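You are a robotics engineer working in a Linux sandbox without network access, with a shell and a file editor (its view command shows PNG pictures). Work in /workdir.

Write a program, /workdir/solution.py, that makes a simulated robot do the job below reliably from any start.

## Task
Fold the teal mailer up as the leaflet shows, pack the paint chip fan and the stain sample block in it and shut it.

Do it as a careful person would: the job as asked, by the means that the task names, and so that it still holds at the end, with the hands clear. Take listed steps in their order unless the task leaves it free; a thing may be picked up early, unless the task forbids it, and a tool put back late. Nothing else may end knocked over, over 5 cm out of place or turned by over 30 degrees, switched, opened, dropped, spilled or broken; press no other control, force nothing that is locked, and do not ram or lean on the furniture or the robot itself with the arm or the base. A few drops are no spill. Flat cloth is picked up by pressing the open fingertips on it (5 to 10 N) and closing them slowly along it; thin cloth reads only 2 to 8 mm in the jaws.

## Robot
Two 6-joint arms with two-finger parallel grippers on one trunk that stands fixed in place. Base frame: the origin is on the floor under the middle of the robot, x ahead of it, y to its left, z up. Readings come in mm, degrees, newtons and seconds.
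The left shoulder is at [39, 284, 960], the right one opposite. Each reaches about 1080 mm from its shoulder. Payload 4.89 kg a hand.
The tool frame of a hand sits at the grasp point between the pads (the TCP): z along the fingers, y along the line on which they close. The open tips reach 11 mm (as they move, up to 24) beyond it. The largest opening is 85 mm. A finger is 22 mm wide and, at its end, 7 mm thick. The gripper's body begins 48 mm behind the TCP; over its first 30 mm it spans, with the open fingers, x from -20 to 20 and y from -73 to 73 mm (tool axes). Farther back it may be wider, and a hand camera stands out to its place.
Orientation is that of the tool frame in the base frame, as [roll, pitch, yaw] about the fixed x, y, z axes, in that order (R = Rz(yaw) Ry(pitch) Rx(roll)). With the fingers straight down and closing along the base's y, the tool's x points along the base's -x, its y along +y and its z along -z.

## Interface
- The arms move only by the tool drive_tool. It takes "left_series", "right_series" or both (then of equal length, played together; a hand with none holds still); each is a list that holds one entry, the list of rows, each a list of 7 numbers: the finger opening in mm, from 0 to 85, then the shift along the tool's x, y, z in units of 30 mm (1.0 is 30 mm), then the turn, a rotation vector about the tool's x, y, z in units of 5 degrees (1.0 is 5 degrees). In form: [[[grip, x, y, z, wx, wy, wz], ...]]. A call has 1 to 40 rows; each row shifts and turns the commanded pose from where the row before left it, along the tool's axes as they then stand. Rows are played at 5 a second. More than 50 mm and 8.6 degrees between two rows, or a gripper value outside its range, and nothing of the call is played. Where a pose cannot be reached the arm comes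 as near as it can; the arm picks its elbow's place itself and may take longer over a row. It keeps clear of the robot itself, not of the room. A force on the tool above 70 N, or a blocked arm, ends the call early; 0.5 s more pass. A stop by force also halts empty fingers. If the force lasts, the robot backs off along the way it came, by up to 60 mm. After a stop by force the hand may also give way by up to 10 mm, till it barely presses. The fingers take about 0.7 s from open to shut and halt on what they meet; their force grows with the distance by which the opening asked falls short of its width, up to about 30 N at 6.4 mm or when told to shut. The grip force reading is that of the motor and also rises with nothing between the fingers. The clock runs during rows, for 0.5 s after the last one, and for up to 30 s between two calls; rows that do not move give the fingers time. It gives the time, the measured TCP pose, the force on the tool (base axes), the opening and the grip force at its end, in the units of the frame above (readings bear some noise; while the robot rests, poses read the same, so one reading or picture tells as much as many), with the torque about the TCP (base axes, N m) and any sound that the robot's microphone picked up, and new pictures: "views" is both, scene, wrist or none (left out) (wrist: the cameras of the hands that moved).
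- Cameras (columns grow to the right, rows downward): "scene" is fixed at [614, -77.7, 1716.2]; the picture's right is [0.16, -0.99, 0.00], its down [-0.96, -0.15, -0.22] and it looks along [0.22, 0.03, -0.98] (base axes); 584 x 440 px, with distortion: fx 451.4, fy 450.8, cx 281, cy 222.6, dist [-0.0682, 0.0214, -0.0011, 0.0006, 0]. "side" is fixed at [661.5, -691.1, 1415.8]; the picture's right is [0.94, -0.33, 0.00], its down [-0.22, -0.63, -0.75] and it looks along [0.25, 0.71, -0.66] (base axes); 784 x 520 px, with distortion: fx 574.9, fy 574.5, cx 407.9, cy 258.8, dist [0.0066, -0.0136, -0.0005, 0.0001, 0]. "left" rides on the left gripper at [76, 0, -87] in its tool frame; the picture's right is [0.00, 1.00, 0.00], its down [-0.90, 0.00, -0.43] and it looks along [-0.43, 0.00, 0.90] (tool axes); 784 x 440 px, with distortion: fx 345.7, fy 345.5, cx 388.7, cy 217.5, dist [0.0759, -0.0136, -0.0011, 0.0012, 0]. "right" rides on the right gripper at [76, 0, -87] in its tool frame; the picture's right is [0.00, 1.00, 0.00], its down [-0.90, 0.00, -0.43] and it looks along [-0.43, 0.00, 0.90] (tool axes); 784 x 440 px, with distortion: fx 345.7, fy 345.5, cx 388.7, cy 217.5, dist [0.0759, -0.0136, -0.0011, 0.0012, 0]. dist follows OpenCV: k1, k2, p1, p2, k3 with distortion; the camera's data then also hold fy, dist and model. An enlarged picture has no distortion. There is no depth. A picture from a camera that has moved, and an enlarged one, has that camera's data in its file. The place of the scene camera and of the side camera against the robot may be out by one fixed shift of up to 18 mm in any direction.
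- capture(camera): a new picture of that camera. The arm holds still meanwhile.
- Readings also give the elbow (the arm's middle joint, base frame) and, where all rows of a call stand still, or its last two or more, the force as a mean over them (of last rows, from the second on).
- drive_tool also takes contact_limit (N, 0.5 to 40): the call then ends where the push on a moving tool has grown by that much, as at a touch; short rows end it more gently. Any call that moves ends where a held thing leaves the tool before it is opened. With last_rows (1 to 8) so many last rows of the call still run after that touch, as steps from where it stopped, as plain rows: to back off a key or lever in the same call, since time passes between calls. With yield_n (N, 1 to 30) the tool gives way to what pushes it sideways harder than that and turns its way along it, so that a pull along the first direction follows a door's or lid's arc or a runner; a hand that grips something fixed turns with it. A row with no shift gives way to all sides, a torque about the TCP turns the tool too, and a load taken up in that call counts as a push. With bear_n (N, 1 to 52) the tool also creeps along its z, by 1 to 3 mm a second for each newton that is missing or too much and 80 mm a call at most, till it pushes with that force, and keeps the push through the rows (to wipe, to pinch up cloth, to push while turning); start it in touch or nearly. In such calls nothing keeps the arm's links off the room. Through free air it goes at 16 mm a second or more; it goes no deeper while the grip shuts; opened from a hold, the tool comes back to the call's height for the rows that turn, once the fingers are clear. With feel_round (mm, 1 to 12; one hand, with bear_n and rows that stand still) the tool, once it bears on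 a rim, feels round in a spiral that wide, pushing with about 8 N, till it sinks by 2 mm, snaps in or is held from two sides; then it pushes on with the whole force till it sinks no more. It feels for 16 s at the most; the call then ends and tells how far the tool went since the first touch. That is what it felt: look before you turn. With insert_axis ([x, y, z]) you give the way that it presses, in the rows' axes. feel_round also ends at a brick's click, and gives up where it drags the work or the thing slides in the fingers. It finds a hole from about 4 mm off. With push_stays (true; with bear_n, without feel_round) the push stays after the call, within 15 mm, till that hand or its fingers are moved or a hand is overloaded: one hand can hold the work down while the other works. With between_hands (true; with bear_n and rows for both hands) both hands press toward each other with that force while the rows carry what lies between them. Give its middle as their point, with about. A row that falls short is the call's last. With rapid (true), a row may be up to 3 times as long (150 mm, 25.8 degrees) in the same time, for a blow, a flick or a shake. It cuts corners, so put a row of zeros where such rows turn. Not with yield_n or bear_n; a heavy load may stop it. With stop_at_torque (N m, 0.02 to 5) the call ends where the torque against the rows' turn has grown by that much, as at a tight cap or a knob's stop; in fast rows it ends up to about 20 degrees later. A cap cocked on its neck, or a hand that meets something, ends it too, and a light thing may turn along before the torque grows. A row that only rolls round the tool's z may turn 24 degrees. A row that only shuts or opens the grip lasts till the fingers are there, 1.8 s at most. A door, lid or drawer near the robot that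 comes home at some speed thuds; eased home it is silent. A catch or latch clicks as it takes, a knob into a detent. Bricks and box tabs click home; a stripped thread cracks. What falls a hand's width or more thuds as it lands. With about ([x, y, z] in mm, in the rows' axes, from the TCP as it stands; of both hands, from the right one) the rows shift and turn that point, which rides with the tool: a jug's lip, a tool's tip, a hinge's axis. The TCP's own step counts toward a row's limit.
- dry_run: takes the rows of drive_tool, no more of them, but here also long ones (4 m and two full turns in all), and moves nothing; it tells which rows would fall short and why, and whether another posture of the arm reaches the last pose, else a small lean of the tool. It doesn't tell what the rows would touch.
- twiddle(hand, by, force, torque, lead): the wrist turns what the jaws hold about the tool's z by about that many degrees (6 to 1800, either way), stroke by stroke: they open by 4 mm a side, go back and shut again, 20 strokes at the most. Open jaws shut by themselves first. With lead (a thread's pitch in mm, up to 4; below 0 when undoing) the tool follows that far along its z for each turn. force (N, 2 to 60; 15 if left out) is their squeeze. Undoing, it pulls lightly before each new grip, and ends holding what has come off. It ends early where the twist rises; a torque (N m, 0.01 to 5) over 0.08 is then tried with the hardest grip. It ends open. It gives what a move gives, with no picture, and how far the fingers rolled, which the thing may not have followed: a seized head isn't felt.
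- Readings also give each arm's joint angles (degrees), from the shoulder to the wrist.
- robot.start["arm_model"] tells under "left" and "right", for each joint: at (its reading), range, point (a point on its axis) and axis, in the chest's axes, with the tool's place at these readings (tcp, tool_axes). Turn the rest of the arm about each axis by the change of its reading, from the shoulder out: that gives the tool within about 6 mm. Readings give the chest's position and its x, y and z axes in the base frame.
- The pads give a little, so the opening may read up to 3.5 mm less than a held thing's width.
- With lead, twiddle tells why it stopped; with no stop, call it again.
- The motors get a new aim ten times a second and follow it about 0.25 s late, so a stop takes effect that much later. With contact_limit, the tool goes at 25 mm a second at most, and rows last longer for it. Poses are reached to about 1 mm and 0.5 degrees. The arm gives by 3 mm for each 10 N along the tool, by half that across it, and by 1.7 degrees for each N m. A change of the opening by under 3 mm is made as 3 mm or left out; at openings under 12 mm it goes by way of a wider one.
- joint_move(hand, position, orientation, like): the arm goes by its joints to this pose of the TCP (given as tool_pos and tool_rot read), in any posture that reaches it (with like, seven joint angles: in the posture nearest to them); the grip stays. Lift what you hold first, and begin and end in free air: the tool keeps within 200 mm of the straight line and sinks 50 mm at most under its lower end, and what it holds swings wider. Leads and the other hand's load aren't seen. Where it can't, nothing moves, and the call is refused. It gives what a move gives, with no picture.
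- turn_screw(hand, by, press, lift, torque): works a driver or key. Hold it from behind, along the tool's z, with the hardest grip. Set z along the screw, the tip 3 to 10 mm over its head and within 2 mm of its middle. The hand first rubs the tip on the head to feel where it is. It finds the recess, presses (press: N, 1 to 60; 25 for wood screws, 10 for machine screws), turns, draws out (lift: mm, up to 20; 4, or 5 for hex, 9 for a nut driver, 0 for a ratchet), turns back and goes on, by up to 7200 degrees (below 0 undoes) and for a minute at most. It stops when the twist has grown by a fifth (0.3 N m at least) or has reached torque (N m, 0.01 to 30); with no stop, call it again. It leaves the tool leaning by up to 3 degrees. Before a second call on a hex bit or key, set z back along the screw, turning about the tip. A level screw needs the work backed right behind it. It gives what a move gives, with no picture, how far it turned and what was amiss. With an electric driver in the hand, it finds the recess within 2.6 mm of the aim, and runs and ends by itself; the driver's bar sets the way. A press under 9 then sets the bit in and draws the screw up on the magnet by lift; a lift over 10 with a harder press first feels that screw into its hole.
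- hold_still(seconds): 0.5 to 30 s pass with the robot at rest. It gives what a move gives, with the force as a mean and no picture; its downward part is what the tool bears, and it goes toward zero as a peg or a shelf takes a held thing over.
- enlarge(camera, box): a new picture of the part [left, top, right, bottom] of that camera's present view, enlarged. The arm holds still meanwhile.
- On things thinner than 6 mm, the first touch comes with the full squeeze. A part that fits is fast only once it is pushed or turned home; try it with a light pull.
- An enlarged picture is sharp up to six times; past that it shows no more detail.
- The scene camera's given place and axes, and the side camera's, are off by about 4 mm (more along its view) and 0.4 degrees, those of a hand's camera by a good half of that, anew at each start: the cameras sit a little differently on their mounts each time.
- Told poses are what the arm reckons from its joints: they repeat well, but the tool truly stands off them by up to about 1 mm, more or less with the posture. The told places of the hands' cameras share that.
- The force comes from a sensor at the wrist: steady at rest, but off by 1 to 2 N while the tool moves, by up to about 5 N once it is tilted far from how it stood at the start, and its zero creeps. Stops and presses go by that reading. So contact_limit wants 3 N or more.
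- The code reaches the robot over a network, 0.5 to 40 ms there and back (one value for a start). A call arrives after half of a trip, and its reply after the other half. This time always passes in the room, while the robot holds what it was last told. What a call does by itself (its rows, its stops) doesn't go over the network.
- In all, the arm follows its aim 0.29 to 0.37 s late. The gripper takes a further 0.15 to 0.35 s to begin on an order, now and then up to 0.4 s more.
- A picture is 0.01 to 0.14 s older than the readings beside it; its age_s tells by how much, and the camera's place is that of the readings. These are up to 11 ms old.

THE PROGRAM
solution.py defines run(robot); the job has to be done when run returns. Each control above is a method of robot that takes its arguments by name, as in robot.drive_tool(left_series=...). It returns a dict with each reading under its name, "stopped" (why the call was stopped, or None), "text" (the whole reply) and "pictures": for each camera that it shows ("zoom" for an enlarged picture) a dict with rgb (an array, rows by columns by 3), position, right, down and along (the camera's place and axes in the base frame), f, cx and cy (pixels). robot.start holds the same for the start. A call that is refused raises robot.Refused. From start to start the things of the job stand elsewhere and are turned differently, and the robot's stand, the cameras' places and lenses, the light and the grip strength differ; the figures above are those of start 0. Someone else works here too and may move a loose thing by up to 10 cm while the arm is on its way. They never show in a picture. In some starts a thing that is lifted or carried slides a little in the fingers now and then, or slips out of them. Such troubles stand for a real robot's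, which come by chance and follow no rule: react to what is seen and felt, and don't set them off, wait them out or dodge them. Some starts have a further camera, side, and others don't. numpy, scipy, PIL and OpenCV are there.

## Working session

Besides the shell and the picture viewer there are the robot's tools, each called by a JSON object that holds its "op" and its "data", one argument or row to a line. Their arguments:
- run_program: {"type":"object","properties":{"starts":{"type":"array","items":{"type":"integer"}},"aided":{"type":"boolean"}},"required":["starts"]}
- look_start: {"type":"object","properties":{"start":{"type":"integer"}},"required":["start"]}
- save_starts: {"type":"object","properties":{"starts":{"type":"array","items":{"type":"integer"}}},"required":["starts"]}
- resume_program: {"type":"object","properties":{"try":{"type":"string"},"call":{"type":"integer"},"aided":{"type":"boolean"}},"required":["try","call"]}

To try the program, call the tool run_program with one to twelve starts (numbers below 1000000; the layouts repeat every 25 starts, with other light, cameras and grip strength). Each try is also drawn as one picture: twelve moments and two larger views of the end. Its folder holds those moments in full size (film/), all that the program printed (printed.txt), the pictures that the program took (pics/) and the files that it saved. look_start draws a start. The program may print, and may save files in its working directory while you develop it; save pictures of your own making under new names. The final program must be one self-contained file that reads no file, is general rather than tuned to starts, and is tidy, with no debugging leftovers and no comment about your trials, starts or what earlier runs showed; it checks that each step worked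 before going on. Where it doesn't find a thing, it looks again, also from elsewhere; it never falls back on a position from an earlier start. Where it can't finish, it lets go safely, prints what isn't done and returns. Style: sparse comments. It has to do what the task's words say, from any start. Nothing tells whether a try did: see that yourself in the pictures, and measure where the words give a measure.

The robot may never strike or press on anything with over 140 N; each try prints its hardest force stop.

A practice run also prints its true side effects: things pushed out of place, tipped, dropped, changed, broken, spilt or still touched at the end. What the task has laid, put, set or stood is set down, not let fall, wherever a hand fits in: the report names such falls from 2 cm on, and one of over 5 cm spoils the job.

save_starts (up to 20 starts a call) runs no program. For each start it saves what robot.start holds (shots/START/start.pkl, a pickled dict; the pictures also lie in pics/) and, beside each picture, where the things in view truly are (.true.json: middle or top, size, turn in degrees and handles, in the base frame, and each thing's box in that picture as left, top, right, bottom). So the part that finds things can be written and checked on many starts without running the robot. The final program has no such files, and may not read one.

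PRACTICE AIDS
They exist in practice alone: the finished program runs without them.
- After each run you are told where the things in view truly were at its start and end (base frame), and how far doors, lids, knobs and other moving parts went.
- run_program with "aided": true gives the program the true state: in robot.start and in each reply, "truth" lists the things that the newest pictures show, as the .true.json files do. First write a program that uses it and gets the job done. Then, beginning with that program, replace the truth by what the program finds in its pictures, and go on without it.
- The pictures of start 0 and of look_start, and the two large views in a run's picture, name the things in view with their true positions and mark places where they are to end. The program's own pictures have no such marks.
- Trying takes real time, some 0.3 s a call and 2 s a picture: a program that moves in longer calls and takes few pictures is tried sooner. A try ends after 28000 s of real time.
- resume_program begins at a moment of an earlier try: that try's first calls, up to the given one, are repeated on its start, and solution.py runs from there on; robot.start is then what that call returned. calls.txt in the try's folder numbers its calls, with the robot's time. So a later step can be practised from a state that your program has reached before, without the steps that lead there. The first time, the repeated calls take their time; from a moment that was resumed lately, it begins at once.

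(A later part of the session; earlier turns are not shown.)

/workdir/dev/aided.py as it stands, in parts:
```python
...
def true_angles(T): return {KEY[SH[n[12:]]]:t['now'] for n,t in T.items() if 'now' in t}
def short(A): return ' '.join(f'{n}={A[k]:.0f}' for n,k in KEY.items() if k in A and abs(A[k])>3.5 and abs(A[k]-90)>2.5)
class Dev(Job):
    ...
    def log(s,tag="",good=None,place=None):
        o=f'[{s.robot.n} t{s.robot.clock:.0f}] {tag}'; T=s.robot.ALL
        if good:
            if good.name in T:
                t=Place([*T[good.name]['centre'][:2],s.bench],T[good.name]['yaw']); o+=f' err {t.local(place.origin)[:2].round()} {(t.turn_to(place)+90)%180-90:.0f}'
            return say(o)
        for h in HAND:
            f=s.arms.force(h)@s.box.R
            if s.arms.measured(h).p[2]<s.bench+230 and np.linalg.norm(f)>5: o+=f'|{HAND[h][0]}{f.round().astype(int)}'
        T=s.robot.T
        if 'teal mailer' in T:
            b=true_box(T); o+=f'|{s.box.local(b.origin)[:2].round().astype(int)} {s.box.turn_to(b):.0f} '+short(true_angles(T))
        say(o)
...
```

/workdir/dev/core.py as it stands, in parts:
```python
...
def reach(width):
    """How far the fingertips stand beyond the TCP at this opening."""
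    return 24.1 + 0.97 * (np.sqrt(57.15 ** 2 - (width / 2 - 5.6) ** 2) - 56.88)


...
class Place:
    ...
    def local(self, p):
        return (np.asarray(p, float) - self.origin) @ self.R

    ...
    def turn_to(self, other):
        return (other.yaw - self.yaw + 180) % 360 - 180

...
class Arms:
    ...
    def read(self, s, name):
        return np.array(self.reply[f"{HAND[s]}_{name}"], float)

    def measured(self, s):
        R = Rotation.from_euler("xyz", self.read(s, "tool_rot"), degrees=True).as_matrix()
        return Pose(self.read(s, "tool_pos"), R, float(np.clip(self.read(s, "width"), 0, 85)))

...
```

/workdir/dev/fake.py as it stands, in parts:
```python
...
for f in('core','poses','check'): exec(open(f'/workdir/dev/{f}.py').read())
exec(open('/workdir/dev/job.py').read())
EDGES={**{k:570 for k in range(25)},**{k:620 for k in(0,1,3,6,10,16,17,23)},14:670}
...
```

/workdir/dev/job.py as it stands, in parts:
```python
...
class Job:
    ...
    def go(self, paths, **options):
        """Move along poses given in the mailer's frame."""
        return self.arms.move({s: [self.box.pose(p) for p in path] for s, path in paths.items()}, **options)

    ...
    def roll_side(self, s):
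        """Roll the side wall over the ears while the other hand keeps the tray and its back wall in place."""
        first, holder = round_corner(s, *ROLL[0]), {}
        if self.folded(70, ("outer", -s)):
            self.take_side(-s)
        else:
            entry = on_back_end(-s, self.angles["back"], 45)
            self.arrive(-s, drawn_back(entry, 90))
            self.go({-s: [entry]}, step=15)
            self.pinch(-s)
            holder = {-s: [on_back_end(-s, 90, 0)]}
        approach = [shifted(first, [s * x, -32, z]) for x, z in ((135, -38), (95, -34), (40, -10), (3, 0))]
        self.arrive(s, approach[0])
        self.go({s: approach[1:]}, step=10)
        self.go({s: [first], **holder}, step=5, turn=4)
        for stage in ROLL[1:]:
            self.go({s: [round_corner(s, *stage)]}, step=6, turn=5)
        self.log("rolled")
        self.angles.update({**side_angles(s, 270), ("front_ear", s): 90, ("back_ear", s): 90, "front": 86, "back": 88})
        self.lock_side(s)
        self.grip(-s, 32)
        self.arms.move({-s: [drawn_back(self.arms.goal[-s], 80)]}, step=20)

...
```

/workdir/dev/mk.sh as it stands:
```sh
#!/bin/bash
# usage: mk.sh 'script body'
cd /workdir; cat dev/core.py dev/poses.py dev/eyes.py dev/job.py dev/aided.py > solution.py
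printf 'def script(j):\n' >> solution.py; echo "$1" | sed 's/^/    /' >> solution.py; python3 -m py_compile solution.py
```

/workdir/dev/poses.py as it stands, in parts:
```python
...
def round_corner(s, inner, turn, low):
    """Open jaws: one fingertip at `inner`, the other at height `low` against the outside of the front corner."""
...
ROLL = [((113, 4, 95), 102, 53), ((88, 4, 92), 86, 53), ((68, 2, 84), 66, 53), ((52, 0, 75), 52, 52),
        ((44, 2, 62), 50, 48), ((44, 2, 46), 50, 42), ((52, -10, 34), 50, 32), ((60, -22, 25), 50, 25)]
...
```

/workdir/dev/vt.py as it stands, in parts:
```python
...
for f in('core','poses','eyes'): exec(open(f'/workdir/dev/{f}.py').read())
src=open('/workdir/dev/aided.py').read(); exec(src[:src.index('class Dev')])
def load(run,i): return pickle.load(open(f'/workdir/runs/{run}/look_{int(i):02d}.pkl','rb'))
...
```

```bash
cd /workdir; for d in runs/035*; do echo $d; cat $d/log.txt | grep -v "stopped in row" | cut -c1-170; done
```

```text
runs/035_start22
  cal z 0.1 err [-0.5  1.4] {'left': array([-1.8,  1.6,  1.7,  0. , -0.3,  0. ]), 'right': array([ 1.8, -0.3,  2.1,  0.1, -0.3,  0.2])}
[7 t11] survey bench 0.1 edge 574.8|[ 0 -1] 0 
[10 t14] locate paint chip fan 0.52 err [-0. -1.] -1
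[13 t17] locate stain sample block 0.68 err [-1.  3.] -1
  cal z -0.9 err [0.  1.7] {'left': array([-2.2,  1.8,  2.7,  0. , -0.3, -0.1]), 'right': array([ 2.8,  0.2,  3. ,  0.1, -0.3,  0.1])}
[18 t26] floor {1: np.float64(-1.1999999999999318), -1: np.float64(-1.7000000000000455)}|[ 0 -1] 0 
[25 t48] == slide the blank to the edge (off [2 5] 1; )|[-1 -1] -0 
[32 t75] back|r[-1  2 38]|l[ 2  2 15]|[ 0 -2] -0 B=142 L=-47 lBE=-13 rBE=-13
[39 t94] == fold the back wall (off [ 0 -1] -0; )|[-1 -1] 0 B=64 L=-21 lW=8
[44 t113] front|l[-4  1 39]|[-1  0] 0 F=132 B=64 L=-21 lW=8
[50 t126] == fold the front wall (off [-1  1] -0; )|[-1 -2] 0 F=66 B=64 L=-21 lW=8
[58 t147] == turn the mailer (off [-3  5] -0; )|[ 2 -1] 0 lW=8
[64 t169] front ear|l[-2 -2 38]|[ 2 -1] 0 F=66 B=60 L=-20 rFE=129
[68 t181] back ear|l[-2 -3 40]|[ 2 -1] 0 F=64 B=67 L=-20 rFE=68 rBE=131
[71 t196] outer|l[-1 -1 36]|[1 0] 1 F=60 B=58 L=-20
[77 t213] == turn the right ears in (off [-1  0] 1; )|[ 1 -2] -0 lW=8 rFE=68 rBE=66 rO=41
[91 t244] rolled|[1 1] 1 F=86 lW=8 rT=98 rI=57
[92 t246] squeezed 35.6|r[-10   5   0]|l[ 8 -8  0]|[ 3 -3] -0 F=85 lW=8 rT=94 rI=68
[94 t249] squeezed 32.1|r[-8  4  1]|l[ 7 -7  0]|[ 3 -3] -0 F=84 lW=8 rT=85 rI=81
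[96 t252] squeezed 17.2|l[ 2 -6 -2]|[1 0] 1 F=85 lW=8 rT=74 rI=106
  heard: click
[98 t256] squeezed 18.3|[0 0] -0 F=87 lW=8 rT=81 rI=99
[101 t263] pressed|[0 0] 0 lW=8 rT=94 rI=85
[107 t275] == roll the right wall (off [-2  1] -0; )|[ 1 -1] 0 lW=8 rT=94 rI=85
[113 t297] front ear|r[ 0 -1 38]|[ 1 -1] 0 L=-20 lFE=168 rT=94 rI=85
[117 t310] back ear|r[ 0 -2 39]|l[-2 -5 -2]|[ 1 -1] 0 lW=8 lFE=85 lBE=172 rT=94 rI=85
[120 t325] outer|r[ 0 -1 38]|l[-3 -3 -3]|[2 0] -2 lO=87 rT=94 rI=85
[126 t342] == turn the left ears in (off [1 0] -2; )|[ 1 -1] 0 lW=8 lFE=85 lO=40 rT=94 rI=85
[141 t374] rolled|[-1  0] -1 lT=99 lI=55 rT=94 rI=86
[142 t376] squeezed 36.8|r[-8 -3  1]|l[7 2 0]|[-4 -3] 1 lT=97 lI=64 rT=94 rI=86
[144 t379] squeezed 35.6|r[-9 -2  1]|l[8 2 0]|[-5 -3] 1 lT=95 lI=67 rT=94 rI=86
[146 t382] squeezed 34.9|r[-9 -1  1]|l[8 3 0]|[-4 -3] 1 lI=72 rT=94 rI=86
[148 t386] squeezed 17.2|[-1  0] -1 F=86 lT=74 lI=106 rT=94 rI=86
  heard: click
[151 t394] pressed|[-1  0] -1 lW=8 lT=94 lI=85 rT=94 rI=86
[157 t408] == roll the left wall (off [-3  1] -1; )|[ 2 -1] 0 lW=8 lT=94 lI=85 rT=93 rI=86
[165 t426] == slide the tray onto the bench (off [-2  0] -0; rFE~82/89)|[ 2 -1] 0 lW=8 lT=93 lI=86 rT=93 rI=86
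[167 t432] closely paint chip fan 0.60 err [ 2. -1.] 0
  (171) paint chip fan went 23 to z0
[177 t450] == pack the paint chip fan (off [0 0] -0; rFE~81/89)|[ 2 -1] 0 lW=8 lT=93 lI=86 rT=93 rI=86
[177 t450] in tray paint chip fan 0.00 [ 37.2 -22.7   2.8] err [-136. -542.] 36
[180 t456] locate paint chip fan 0.55 err [ 1. -1.] 0
[182 t461] closely paint chip fan 0.60 err [ 3. -0.] 0
  (186) paint chip fan went 527 to z76
  (187) paint chip fan went 44 to z32
  (188) paint chip fan went 15 to z17
[188 t479] placed|[2 1] 0 lT=93 lI=86 rT=93 rI=86
  (189) paint chip fan went 14 to z3
[193 t486] == pack the paint chip fan (off [0 4] -0; rFE~82/89)|[ 2 -1] -0 lW=8 lT=93 lI=86 rT=93 rI=86
[193 t486] in tray paint chip fan 0.50 [10.  -1.9  2.8] err [-8. -1.] 0
[195 t493] closely stain sample block 0.73 err [-1.  3.] 0
  (199) stain sample block went 259 to z77
  (200) stain sample block went 43 to z34
  (201) stain sample block went 12 to z22
[201 t509] placed|[2 1] -0 lT=93 lI=86 rT=93 rI=86
[206 t520] == pack the stain sample block (off [0 6] 0; rFE~82/89)|[ 2 -1] 0 lW=8 lT=93 lI=86 rT=93 rI=86
[206 t520] in tray stain sample block 0.68 [-3.  -3.  20.8] err [ 2. -1.] 0
[212 t540] wing|[ 2 -5] -0 L=-5 T=4 lW=8 lT=93 rW=172 rT=93 rI=86
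[218 t556] == fold the right wing (off [ 0 -2] -0; rFE~82/89)|[ 2 -1] -0 lW=8 lT=93 lI=86 rT=93 rI=86
[224 t576] wing|[ 3 -5] 0 L=-4 lW=172 lT=93 lI=86 rT=93
[230 t590] == fold the left wing (off [ 0 -2] 0; lFE~82/89 rFE~81/89)|[ 1 -1] 0 lT=93 lI=86 rT=93 rI=86
[237 t616] tuck|r[-4 -1  7]|l[-1 -3 22]|[ 1 -1] 0 B=87 L=-45 T=114 lT=93 lI=86 rT=93
[245 t640] == fold the tuck flap (off [0 0] -0; lFE~82/89 rFE~82/89)|[ 1 -2] 0 T=58 lT=93 lI=86 rT=93 rI=86
[251 t662] lid|l[ 0 -1 22]|[ 2 -3] -1 L=64 T=58 lT=93 lI=86 rT=93 rI=86
[257 t678] == lower the lid (off [ 1 -2] -1; lFE~82/89 rFE~82/89)|[ 2 -1] 0 T=58 lT=93 lI=86 rT=93 rI=86
[262 t701] ridge|r[-2 -5  4]|l[-2 -2 23]|[ 2 -1] 0 L=55 T=112 lT=93 lI=86 rT=93 rI=86
[263 t704] entered|l[-1 -2 23]|[ 2 -1] 0 L=72 T=104 lT=93 lI=86 rT=93
[265 t711] pressed|l[-2 -2 23]|[ 2 -1] 0 lT=93 lI=86 rT=93
[270 t728] == shut the lid (off [0 1] 0; rFE~82/89)|[ 2 -1] -0 lT=93 lI=86 rT=93 rI=86
runs/035_start9
  cal z -2.0 err [1.1 0.6] {'left': array([ 0.2, -1.1,  2.7, -0.3,  0.1, -0.1]), 'right': array([-0. , -0.5,  1.9, -0.1, -0.1, -0.2])}
[7 t11] survey bench -2.0 edge 574.2|[-1 -1] -0 
[10 t14] locate paint chip fan 0.63 err [-3.  2.] 0
[12 t20] closely paint chip fan 0.66 err [-0.  3.] 0
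  (16) paint chip fan went 28 to z13
  (17) paint chip fan went 13 to z0
[21 t39] == move the paint chip fan aside (off [0 0] 0; )|[-1  0] -0 
[24 t45] locate paint chip fan 0.57 err [-0.  3.] 0
[27 t48] locate stain sample block 0.57 err [-5. 13.] 21
  cal z -1.0 err [0.9 0.1] {'left': array([ 1. , -1.1,  1.8, -0.2,  0.1, -0.1]), 'right': array([-0.7, -0.6,  1.1, -0.1, -0. , -0.1])}
[32 t56] floor {1: np.float64(1.6000000000000227), -1: np.float64(1.3999999999999773)}|[-1  0] -0 
[38 t73] == slide the blank to the edge (off [ 3 -2] -0; )|[-1  2] -0 
[45 t102] back|r[-2 -1 38]|l[-1 11  8]|[0 1] -0 B=142 L=-46 lBE=-12 rBE=-12
[52 t119] == fold the back wall (off [-1 -2] -0; )|[-1  1] -0 B=64 L=-21 lW=8
[57 t139] front|r[ 3 -7  0]|l[-4  0 38]|[-1  1] -0 F=128 B=64 L=-21 lW=8
[63 t152] == fold the front wall (off [0 1] -0; )|[-1  1] -0 F=64 B=64 L=-21 lW=8
[71 t174] == turn the mailer (off [1 5] -0; )|[-1  0] -0 lW=8
[77 t196] front ear|l[ 0 -2 38]|[-1  0] -0 F=65 B=60 L=-20 rFE=125
[81 t209] back ear|l[ 0 -2 38]|[-1  0] -0 F=63 B=67 L=-20 rFE=66 rBE=127
[84 t224] outer|r[ 5  0 -2]|l[ 0  0 37]|[-2  2] 2 F=58 B=57 L=-20
[90 t241] == turn the right ears in (off [-1  1] 2; )|[-2 -1] -0 lW=8 rFE=66 rBE=64 rO=40
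[104 t273] rolled|r[ 7 -1 10]|l[-5  3  2]|[-6 -3] -2 F=68 lW=8 rT=61 rI=103
[105 t275] squeezed 34.0|r[-5  1  5]|[-5 -6] -4 F=68 lW=8 rT=60 rI=115
[107 t279] squeezed 29.6|r[-3  0  5]|[-5 -6] -3 F=68 lW=8 rT=56 rI=123
[109 t282] squeezed 29.2|[-5 -6] -4 F=67 lW=8 lBE=4 rT=56 rI=124
[111 t286] squeezed 29.2|[-5 -7] -4 F=67 lW=8 lBE=4 rT=56 rI=123
[113 t289] squeezed 29.6|r[-5  1 -1]|[-4 -7] -4 F=67 lW=8 lBE=4 rT=56 rI=123
[115 t292] squeezed 29.2|r[-5  2 -1]|[-4 -7] -4 F=67 lW=8 lBE=4 rT=57 rI=123
[117 t296] squeezed 28.8|[-4 -6] -4 F=66 lW=8 lBE=4 rT=57 rI=122
[120 t304] pressed|[-3  0] -0 lW=8 rFE=70 rBE=86 rO=52 rT=31 rI=85
[126 t316] misfit 0.266|[-3 -5] 2 lW=8 rFE=66 rBE=67 rO=49 rT=32 rI=73
[126 t316] == roll the right wall (off [-2 -3] 3; rT~0/32 rI~1/73)|[-1 -1] -0 lW=8 rFE=66 rBE=67 rO=49 rT=32 rI=73
[139 t345] rolled|[-1  0] -0 F=42 lW=8 rFE=126 rBE=84 rO=42 rT=36 rI=75
[140 t348] squeezed 2.4|[-1  2] 0 F=-5 lW=8 rFE=123 rBE=84 rO=37 rT=37 rI=76
[142 t351] squeezed 0.0|[0 2] 1 F=-11 lW=8 rFE=127 rBE=85 rO=38 rT=36 rI=74
[144 t354] squeezed 0.0|[0 1] 1 F=-10 lW=8 rFE=127 rBE=85 rO=38 rT=36 rI=74
[146 t358] squeezed 0.0|[0 1] 1 F=-11 lW=8 rFE=128 rBE=85 rO=38 rT=36 rI=75
[148 t361] squeezed 0.0|[0 1] 1 F=-11 lW=8 rFE=127 rBE=85 rO=38 rT=36 rI=74
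[150 t364] squeezed 0.0|[0 1] 1 F=-11 lW=8 rFE=128 rBE=85 rO=38 rT=36 rI=74
[152 t368] squeezed 0.0|[0 1] 1 F=-12 lW=8 rFE=126 rBE=85 rO=38 rT=35 rI=74
[155 t375] pressed|[-1  1] 0 lW=8 rFE=74 rBE=83 rO=32 rT=40 rI=87
[161 t387] misfit 0.446|[-1 -4] 3 lW=8 rFE=74 rBE=64 rO=41 rT=36 rI=73
[161 t387] misfit 0.038|[-1 -4] 3 lW=8 rFE=74 rBE=64 rO=41 rT=36 rI=73
[161 t387] == roll the right wall (off [ 1 -3] 3; rFE~56/74 rBE~81/64 rT~63/36 rI~86/73)|[-2 -1] -0 lW=8 rFE=74 rBE=64 rO=41 rT=36 rI=73
[174 t418] rolled|[-2 -1] 0 F=12 lW=8 rFE=111 rBE=84 rO=43 rT=36 rI=73
[175 t420] squeezed 0.0|[0 2] 1 F=-10 lW=8 rFE=127 rBE=84 rO=37 rT=36 rI=76
[177 t423] squeezed 0.0|[0 2] 1 F=-10 lW=8 rFE=127 rBE=84 rO=38 rT=35 rI=74
[179 t427] squeezed 0.0|[0 1] 1 F=-10 lW=8 rFE=127 rBE=84 rO=38 rT=36 rI=74
[181 t430] squeezed 0.0|[0 1] 1 F=-10 lW=8 rFE=126 rBE=84 rO=37 rT=35 rI=75
[183 t433] squeezed 0.0|[-1  1] 1 F=-10 lW=8 rFE=126 rBE=85 rO=37 rT=36 rI=74
[185 t437] squeezed 0.0|[0 1] 1 F=-10 lW=8 rFE=126 rBE=84 rO=37 rT=35 rI=75
[187 t440] squeezed 0.0|[-1  1] 1 F=-11 lW=8 rFE=126 rBE=85 rO=37 rT=36 rI=74
[190 t447] pressed|[-2 -1] 0 lW=8 rFE=75 rBE=82 rO=33 rT=39 rI=87
[196 t460] misfit 0.396|[-1 -5] 3 lW=8 rFE=75 rBE=64 rO=41 rT=36 rI=73
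[196 t460] == roll the right wall (off [ 0 -4] 3; rFE~57/75 rBE~81/64 rT~58/36 rI~85/73)|[-1 -1] -0 lW=8 rFE=75 rBE=64 rO=41 rT=36 rI=73
TROUBLE roll the right wall it did not stay as it should
```

```bash
cd /workdir
python3 - <<'E'
j=open('/workdir/dev/job.py').read()
j=j.replace('''        self.go({s: [first], **holder}, step=5, turn=4)
        for stage in ROLL[1:]:
            self.go({s: [round_corner(s, *stage)]}, step=6, turn=5)
        self.log("rolled")
''','''        self.log("approached")
        self.go({s: [first], **holder}, step=5, turn=4)
        self.log("first")
        for stage in ROLL[1:]:
            self.go({s: [round_corner(s, *stage)]}, step=6, turn=5)
            self.log(f"stage w{self.arms.measured(s).w:.0f}/{self.arms.goal[s].w:.0f}")
''')
open('/workdir/dev/job.py','w').write(j)
d=open('/workdir/dev/aided.py').read()
d=d.replace("f'|{s.box.local(b.origin)[:2].round().astype(int)} {s.box.turn_to(b):.0f} '","f'|{s.box.local(b.origin)[:2].round().astype(int)} {s.box.turn_to(b):.0f} '").replace("and abs(A[k])>3.5 and abs(A[k]-90)>2.5","and abs(A[k])>(9 if n[-1]=='W' else 3.5) and abs(A[k]-90)>(5.5 if n[1:] in('T','I') else 2.5)")
open('/workdir/dev/aided.py','w').write(d)
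E
dev/mk.sh "resume(j,'035_start9',90,'roll the right')
j.lock_side=lambda s:1/0
try: j.roll_side(1)
except ZeroDivisionError: pass"
```

```text
(no output)
```

{"op": "resume_program", "data": {
  "try": "035_start9",
  "call": 90,
  "aided": true
}}

```text
start 9: the program ran to its end; ended at 274 s after 14 calls; force stops 0; side effects: wj mailer right front ear is still touched; wj mailer back is still touched; wj mailer left back ear is still touched; wj mailer right inner is still touched; picture: runs/036_start9/film.png
truly, at the start (base frame, mm): teal mailer middle [749.0, -24.0, 723.0], turned -73.0 degrees; paint chip fan middle [683.0, 342.0, 731.0], turned 108.0 degrees; teal mailer inside top [752.0, -22.0, 725.0], turned -73.0 degrees; stain sample block middle [940.0, -289.0, 731.0], turned 67.0 degrees; teal mailer left inner wall middle [692.0, 162.0, 723.0], turned to -0.0 degrees (shut 90.0, open 0.0); teal mailer left wall top middle [702.0, 129.0, 723.0], turned to -0.0 degrees (shut 90.0, open 0.0); teal mailer left outer wall middle [712.0, 96.0, 723.0], turned to -0.0 degrees (shut 90.0, open 0.0); teal mailer left front ear middle [638.0, 60.0, 723.0], turned to -0.0 degrees (shut 90.0, open 0.0); teal mailer left back ear middle [794.0, 108.0, 723.0], turned to 0.0 degrees (shut 90.0, open 0.0); teal mailer right front ear middle [703.0, -155.0, 723.0], turned to -0.0 degrees (shut 90.0, open 0.0); teal mailer front wall middle [669.0, -48.0, 723.0], turned to 0.0 degrees (shut 90.0, open 0.0); teal mailer left lid wing middle [875.0, 125.0, 723.0], turned to 0.0 degrees (shut 90.0, open 0.0); teal mailer right outer wall middle [785.0, -143.0, 723.0], turned to -0.0 degrees (shut 90.0, open 0.0); teal mailer right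 wall top middle [795.0, -177.0, 723.0], turned to -0.0 degrees (shut 90.0, open 0.0); teal mailer right inner wall middle [805.0, -209.0, 723.0], turned to -0.0 degrees (shut 90.0, open 0.0); teal mailer back wall middle [828.0, 0.0, 723.0], turned to -0.0 degrees (shut 90.0, open 0.0)
truly, at the end (base frame, mm): teal mailer middle [594.0, 7.0, 724.0], turned -90.0 degrees; paint chip fan middle [704.0, 349.0, 731.0], turned -180.0 degrees; teal mailer inside top [598.0, 7.0, 726.0], turned -90.0 degrees; stain sample block middle [940.0, -289.0, 731.0], turned 67.0 degrees; teal mailer right front ear middle [557.0, -83.0, 758.0], turned to 89.1 degrees (shut 90.0, open 0.0); teal mailer left back ear middle [644.0, 120.0, 756.0], turned to 1.7 degrees (shut 90.0, open 0.0); teal mailer right inner wall middle [593.0, -72.0, 761.0], turned to 100.9 degrees (shut 90.0, open 0.0); teal mailer right wall top middle [592.0, -84.0, 789.0], turned to 62.7 degrees (shut 90.0, open 0.0); teal mailer right outer wall middle [593.0, -86.0, 756.0], turned to 89.0 degrees (shut 90.0, open 0.0); teal mailer right back ear middle [623.0, -83.0, 756.0], turned to 89.4 degrees (shut 90.0, open 0.0); teal mailer left outer wall middle [594.0, 132.0, 724.0], turned to 0.2 degrees (shut 90.0, open 0.0); teal mailer left lid wing middle [659.0, 112.0, 837.0], turned to 8.0 degrees (shut 90.0, open 0.0); teal mailer front wall middle [534.0, 7.0, 753.0], turned to 76.5 degrees (shut 90.0, open 0.0); teal mailer left wall top middle [594.0, 167.0, 724.0], turned to 0.0 degrees (shut 90.0, open 0.0); teal mailer back wall middle [645.0, 8.0, 757.0], turned to 88.4 degrees (shut 90.0, open 0.0); teal mailer left front ear middle [534.0, 120.0, 752.0], turned to 0.0 degrees (shut 90.0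, open 0.0)
truly, parts that move: teal mailer left inner wall turns from 90 (shut) to 0 (open) degrees: -0 at the start, -0 to -0 on the way, 0 at the end; teal mailer left wall top turns from 90 (shut) to 0 (open) degrees: -0 at the start, -0 to -0 on the way, 0 at the end; teal mailer left outer wall turns from 90 (shut) to 0 (open) degrees: -0 at the start, -0.9 to 0.2 on the way, 0.2 at the end; teal mailer left front ear turns from 90 (shut) to 0 (open) degrees: -0 at the start, -0 to -0 on the way, 0 at the end; teal mailer left back ear turns from 90 (shut) to 0 (open) degrees: 0 at the start, -12.4 to 1.7 on the way, 1.7 at the end; teal mailer right front ear turns from 90 (shut) to 0 (open) degrees: -0 at the start, -0 to 124.9 on the way, 89.1 at the end; teal mailer front wall turns from 90 (shut) to 0 (open) degrees: 0 at the start, 0 to 128.2 on the way, 76.5 at the end; teal mailer left lid wing turns from 90 (shut) to 0 (open) degrees: 0 at the start, 0 to 29.4 on the way, 8 at the end
DONE
```

```bash
cd /workdir; cat runs/036*/log.txt | cut -c1-150; cat runs/032_start2/log.txt | head -3; ls runs/036*/film
```

```text
[95 t258] approached|[-3 -1] -0 F=58 B=56 L=-20 rFE=81 rBE=81 rO=76 rT=10 rI=10
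[96 t261] first|r[ 4 -2  3]|l[-3  4  0]|[-3  0] 0 rFE=87 rO=82 rT=6 rI=6
  [97] stopped in row 4 (right hand): the held thing left the tool; the comma
[98 t264] stage w70/69|r[ 8 -2  2]|l[-6  4 -2]|[-8 -1] -1 rFE=95 rT=11 rI=8
[99 t266] stage w68/68|[-7 -1] -2 F=77 rT=46 rI=14
[100 t268] stage w72/72|[-7 -1] -1 F=77 rFE=94 rT=64 rI=15
[101 t270] stage w76/75|r[4 0 4]|[-7 -1] -1 F=77 rFE=96 rT=68 rI=32
[102 t272] stage w75/74|r[3 0 4]|[-7 -1] -2 F=76 rFE=95 rT=70 rI=57
[103 t273] stage w61/60|r[4 1 6]|l[-4  3  2]|[-7 -2] -2 F=76 rT=66 rI=82
[104 t274] stage w48/46|r[5 1 9]|l[-4  4  2]|[-7 -2] -2 F=76 rT=63 rI=101
[8 t244] first|r[ 5 -3  2]|[-1  3] 1 lW=8 rO=81 rT=7 rI=7
[9 t245] ((88, 4, 92), 86, 53)|r[11 -3  4]|l[-7  2 -3]|[-4  0] -1 lW=8 rT=11 rI=8
[10 t247] ((68, 2, 84), 66, 53)|r[ 6 -1  2]|l[-5  0 -2]|[-3 -1] -1 lW=8 rT=47 rI=12
00_0s.png
01_20s.png
02_32s.png
03_52s.png
04_73s.png
05_102s.png
06_119s.png
07_142s.png
08_170s.png
09_203s.png
10_233s.png
11_274s.png
```

```bash
cd /workdir; cat > dev/t6.py <<'E'
exec(open('/workdir/dev/vt.py').read())
def show(P):
    t=P.p+P.R[:,2]*reach(P.w); a,b=sorted([t+P.R[:,1]*P.w/2,t-P.R[:,1]*P.w/2],key=lambda p:p[1]); x=P.R[:,0]*np.sign(P.R[0,0])*11
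    print(f'w{P.w:.0f} tilt{np.degrees(np.arccos(-P.R[2,2])):.0f} outer',a-x,a+x,'inner',b-x,b+x)
if __name__=='__main__':
    for st in ROLL+[((76.9,-42.9,24.5),50,24.5),((64,-27.5,24.5),50,24.5)]: show(round_corner(1,*st))
E
python3 dev/t6.py
```

```text
w73 tilt35 outer [ 89.7 -52.6  53. ] [111.2 -57.2  53. ] inner [102.2   6.3  95. ] [123.8   1.7  95. ]
w69 tilt34 outer [ 81.  -53.6  53. ] [102.9 -52.1  53. ] inner [77.   3.2 92. ] [99.   4.8 92. ]
w68 tilt27 outer [ 82.5 -57.5  53. ] [102.6 -48.6  53. ] inner [58.  -2.5 84. ] [78.   6.5 84. ]
w72 tilt19 outer [ 85.  -60.2  52. ] [102.4 -46.6  52. ] inner [43.3 -6.8 75. ] [60.7  6.8 75. ]
w75 tilt11 outer [ 83.1 -61.8  48. ] [100.  -47.6  48. ] inner [35.6 -5.1 62. ] [52.4  9.1 62. ]
w74 tilt3 outer [ 83.1 -61.8  42. ] [100.  -47.6  42. ] inner [35.6 -5.1 46. ] [52.4  9.1 46. ]
w60 tilt2 outer [ 82.1 -63.   32. ] [ 99.  -48.9  32. ] inner [ 43.6 -17.1  34. ] [60.4 -2.9 34. ]
w46 tilt0 outer [ 81.  -64.1  25. ] [ 97.8 -50.   25. ] inner [ 51.6 -29.1  25. ] [ 68.4 -14.9  25. ]
w19 tilt0 outer [ 80.5 -64.3  24.5] [ 97.4 -50.2  24.5] inner [ 68.5 -50.   24.5] [ 85.3 -35.8  24.5]
w39 tilt0 outer [ 80.5 -64.3  24.5] [ 97.3 -50.1  24.5] inner [ 55.6 -34.6  24.5] [ 72.4 -20.4  24.5]
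```

```bash
cd /workdir; cat dev/check.py | head -60; tail -12 dev/c9.py
```

```text
"""Offline clearance checker: exec'd after the program's code; replaces Arms.move."""
import pickle
from PIL import Image, ImageDraw
AM=pickle.load(open('/workdir/shots/13/start.pkl','rb'))['arm_model']
def obox(c,h,R=np.eye(3)): return (np.array(c,float),np.array(h,float),R)
def link(a,b,hx,ht):
    a=np.array([0,*a]);b=np.array([0,*b]);d=unit(b-a)
    return obox((a+b)/2,[hx,ht,np.linalg.norm(b-a)/2+ht*.7],np.stack([X,np.cross(d,X),d],1))
def hand_boxes(w):
    t=reach(w);h=w/2;B=[]
    yd=np.interp(w,[0,40,85],[55.7,61,62]);zd=np.interp(w,[0,40,85],[-64.5,-74,-88])
    for s in(1,-1):
        B+=[('tip',obox([0,s*(h+3.25),t-18.75],[11,3.25,18.75])),('tip',obox([0,s*(h+9.5),t-24],[7,3,17.5])),
            ('knuckle',obox([0,s*(h+14),t-48],[13,13,6])),('knuckle',link((s*(h+24),t-51),(s*yd,zd),17,5.5)),('knuckle',link((s*(h+7.6),t-47),(s*13,-79),19,6))]
    B+=[('body',obox([0,0,-74],[17,34,25])),('body',obox([0,0,-150],[37,26,53])),('body',obox([0,0,-150],[26,37,53])),('backbox',obox([-43,0,-101],[12.5,16,21])),('cam',obox([80,0,-99],[15,15,15],rot(Y,-25))),('cam',obox([52,0,-113],[20,6,6],rot(Y,-25)))]
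    return B
def sdf(b,P):
    q=abs((P-b[0])@b[2])-b[1]; return np.linalg.norm(np.maximum(q,0),axis=1)+np.minimum(q.max(1),0)
CO=np.array([(a,b,c) for a in(-1,1) for b in(-1,1) for c in(-1,1)])
GR=np.array([(a,b,c) for a in(-1,0,1) for b in(-1,0,1) for c in(-1,-.5,0,.5,1)])
def world_boxes(P): return [(n,(P.p+P.R@b[0],b[1],P.R@b[2])) for n,b in hand_boxes(P.w)]
def fk(s,q):
    m=AM[HAND[s]];R=np.eye(3);t=np.zeros(3);pts=[];ax=[]
    for i in(0,1,3,4,5,6):
        p=np.array(m['point'][i]);a=np.array(m['axis'][i]);pts.append(R@p+t);ax.append(R@a)
        r=cv2.Rodrigues(unit(a)*np.radians(q[len(pts)-1]-m['at'][i]))[0];t=t+R@(p-r@p);R=R@r
    o=np.array([0,0,960.])
    return R@m['tcp']+t+o,R@np.array(m['tool_axes']).T,np.array(pts)+o,np.array(ax)
def ik(s,P,q):
    q=np.array(q,float)
    for it in range(40):
        p,R,pts,ax=fk(s,q);e=np.r_[P.p-p,200*Rotation.from_matrix(P.R@R.T).as_rotvec()]
        if np.linalg.norm(e)<.3:break
        J=np.vstack([np.cross(ax,p-pts).T,200*ax.T]);d=np.degrees(J.T@np.linalg.solve(J@J.T+25*np.eye(6),e));q+=d*min(1,15/abs(d).max())
    return q,np.linalg.norm(e),pts
def arm_spheres(pts,ax1):
    el,w1,w2,w3=pts[2],pts[3],pts[4],pts[5]
    return np.array([a+(b-a)*f for a,b in((el,w1),(w1,w2),(w2,w3)) for f in np.linspace(0,1,8)])
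def samples(o):
    e=np.roll(o,-1,0);P=[a+(b-a)*f for a,b in zip(o,e) for f in np.arange(0,1,3/max(3,np.linalg.norm(b-a)))]
    g=np.mgrid[o[:,0].min():o[:,0].max():6,o[:,1].min():o[:,1].max():6].reshape(2,-1).T
    P=np.vstack([P,g[inside(o,g)]]);return np.c_[P,np.full(len(P),1.4)]
SAMP={k:samples(v[3]) for k,v in PANELS.items()}
def nm(k): return k if isinstance(k,str) else k[0]+'+-'[k[1]<0]
class Check:
    def __init__(s,place,edge): s.place=place;s.edge=edge;s.angles={};s.q={k:[AM[HAND[k]]['at'][i] for i in(0,1,3,4,5,6)] for k in HAND};s.shots=[];s.pre=(np.eye(3),np.zeros(3))
    def one(s,poses,angles):
        out={};F=panel_frames(angles);pre=angles.get('pre',(np.eye(3),np.zeros(3)))
        pts={k:s.place.point((SAMP[k]@F[k][0].T+F[k][1])@pre[0].T+pre[1]) for k in PANELS};allp=np.vstack(list(pts.values()));own=sum([[k]*len(v) for k,v in pts.items()],[])
        WB={h:world_boxes(P) for h,P in poses.items()};S={}
        def put(k,v): out[k]=min(out.get(k,1e9),v)
        for h,P in poses.items():
            L=HAND[h][0].upper()
            s.q[h],e,jp=ik(h,P,s.q[h]);S[h]=arm_spheres(jp,None);q=s.q[h]
            for n,lim in dict(j6=175-abs(q[5]),j5=min(q[4]-12,168-q[4]),j4=min(q[3]+66,273-q[3]),j3=min(q[2]-15,164-q[2]),j2=112-q[1]).items(): put(f'{L} {n}',lim)
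            if e>1: put(f'{L} reach',-e)
            put(f'{L} arm/table',min([p[2]-722-55 for p in S[h] if p[0]>s.edge-55]+[99]))
            for n,b in WB[h]:
                d=sdf(b,allp)-1.4
                for i in np.nonzero(d<8)[0]: put(f'{L} {n}/{nm(own[i])}',d[i])
exec(open('/workdir/dev/core.py').read());exec(open('/workdir/dev/poses.py').read()); exec(open('/workdir/dev/check.py').read())
T={'front':88,**side_angles(1,270),**side_angles(-1,270),**{(w+'_ear',s):90 for w in('front','back') for s in(1,-1)}}
W={('wing',1):88,('wing',-1):88}
for edge in(670,):
    c=Check(Place([edge+56,0,722],-90),edge);print(edge);s=1
    for t in(50,70):
        c.loc(f'lid{t}',[({s:on_lid(s,l,84)},{**T,**W,**lid_angles(l,t)}) for l in span(-20,44,10)])
        c.loc(f'tilt{t}',[({s:on_lid(s,44,84,b)},{**T,**W,**lid_angles(44,t)}) for b in span(0,24,3)],False)
    c.loc(f'ridge{s}',[({s:over_ridge(s,l,t,26,34)},{**T,**W,**lid_angles(l,t)}) for l,t in((44,52),(45,80),(46,100),(48,116),(58,116),(66,110))])
    c.loc(f'press{s}',[({s:on_lid(s,l,70,b)},{**T,**W,**lid_angles(l,t)}) for l,t,b in((66,104,-20),(75,98,-10),(84,93,-10),(90,90,8))])
```

```bash
cd /workdir; ls; ls dev; wc -l dev/*.py
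```

```text
__pycache__
dev
pics
runs
shots
solution.py
start0
aided.py
c1.py
c2.py
c3.py
c4.py
c5.py
c6.py
c7.py
c8.py
c9.py
check.py
colours.py
core.py
crops.py
e1.py
e2.py
e3.py
e4.py
e5.py
edge.py
eyes.py
fake.py
geo.py
job.py
job_old.py
lib0.py
mk.sh
mont.py
poses.pkl
poses.py
rect.npy
sheet0.png
sheet1.png
sheet2.png
showlooks.py
summ.py
t1.py
t2.py
t3.py
t4.py
t5.py
t6.py
tail.py
v.png
vt.py
    72 dev/aided.py
    23 dev/c1.py
    11 dev/c2.py
    12 dev/c3.py
    14 dev/c4.py
    12 dev/c5.py
    24 dev/c6.py
    18 dev/c7.py
    13 dev/c8.py
    10 dev/c9.py
   103 dev/check.py
    22 dev/colours.py
   291 dev/core.py
     8 dev/crops.py
    23 dev/e1.py
    24 dev/e2.py
    27 dev/e3.py
    40 dev/e4.py
    29 dev/e5.py
    19 dev/edge.py
   230 dev/eyes.py
    56 dev/fake.py
    43 dev/geo.py
   513 dev/job.py
   306 dev/job_old.py
    68 dev/lib0.py
    11 dev/mont.py
   140 dev/poses.py
     9 dev/showlooks.py
    10 dev/summ.py
     9 dev/t1.py
    17 dev/t2.py
    15 dev/t3.py
    10 dev/t4.py
     5 dev/t5.py
     6 dev/t6.py
     4 dev/tail.py
    18 dev/vt.py
  2265 total
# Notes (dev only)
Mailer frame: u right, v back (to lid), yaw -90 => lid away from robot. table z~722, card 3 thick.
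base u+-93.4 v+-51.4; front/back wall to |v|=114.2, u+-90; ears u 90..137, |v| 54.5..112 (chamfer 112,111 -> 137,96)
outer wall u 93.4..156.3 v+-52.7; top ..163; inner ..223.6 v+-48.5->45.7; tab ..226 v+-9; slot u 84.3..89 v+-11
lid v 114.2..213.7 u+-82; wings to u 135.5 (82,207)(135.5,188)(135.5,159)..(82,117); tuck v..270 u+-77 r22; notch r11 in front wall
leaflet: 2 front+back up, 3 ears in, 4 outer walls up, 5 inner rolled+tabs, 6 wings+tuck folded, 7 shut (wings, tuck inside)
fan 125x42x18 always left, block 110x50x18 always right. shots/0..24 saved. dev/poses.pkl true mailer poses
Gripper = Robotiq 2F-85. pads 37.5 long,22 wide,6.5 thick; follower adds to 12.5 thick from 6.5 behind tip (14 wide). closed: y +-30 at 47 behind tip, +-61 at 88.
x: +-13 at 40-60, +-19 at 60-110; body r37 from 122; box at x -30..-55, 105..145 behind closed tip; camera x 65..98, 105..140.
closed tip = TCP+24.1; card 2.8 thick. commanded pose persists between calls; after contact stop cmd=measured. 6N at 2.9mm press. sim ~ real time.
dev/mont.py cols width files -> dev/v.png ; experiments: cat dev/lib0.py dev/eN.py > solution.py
Plain press >~10N relaxes by itself to 2N after the call (cmd pose changes!) -> use bear_n+push_stays. mu finger~1, table~0.4
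true yaws: 0 -125.8; 1 -119.5; 2 -72.1; 3 -147.5; 4 -68.4; 5 113.9; 6 114.2; 7 152; 8 -59.6; 9 -73.1; 10 -134.2; 11 -89.2; 12 -55.2; 13 -101.3; 14 -65; 15 22.1; 16 -120.6; 17 -53.7; 18 -29.7; 19 -76.2; 20 -53.2; 21 131.2; 22 -51.6; 23 -9.2; 24 -106.1
```

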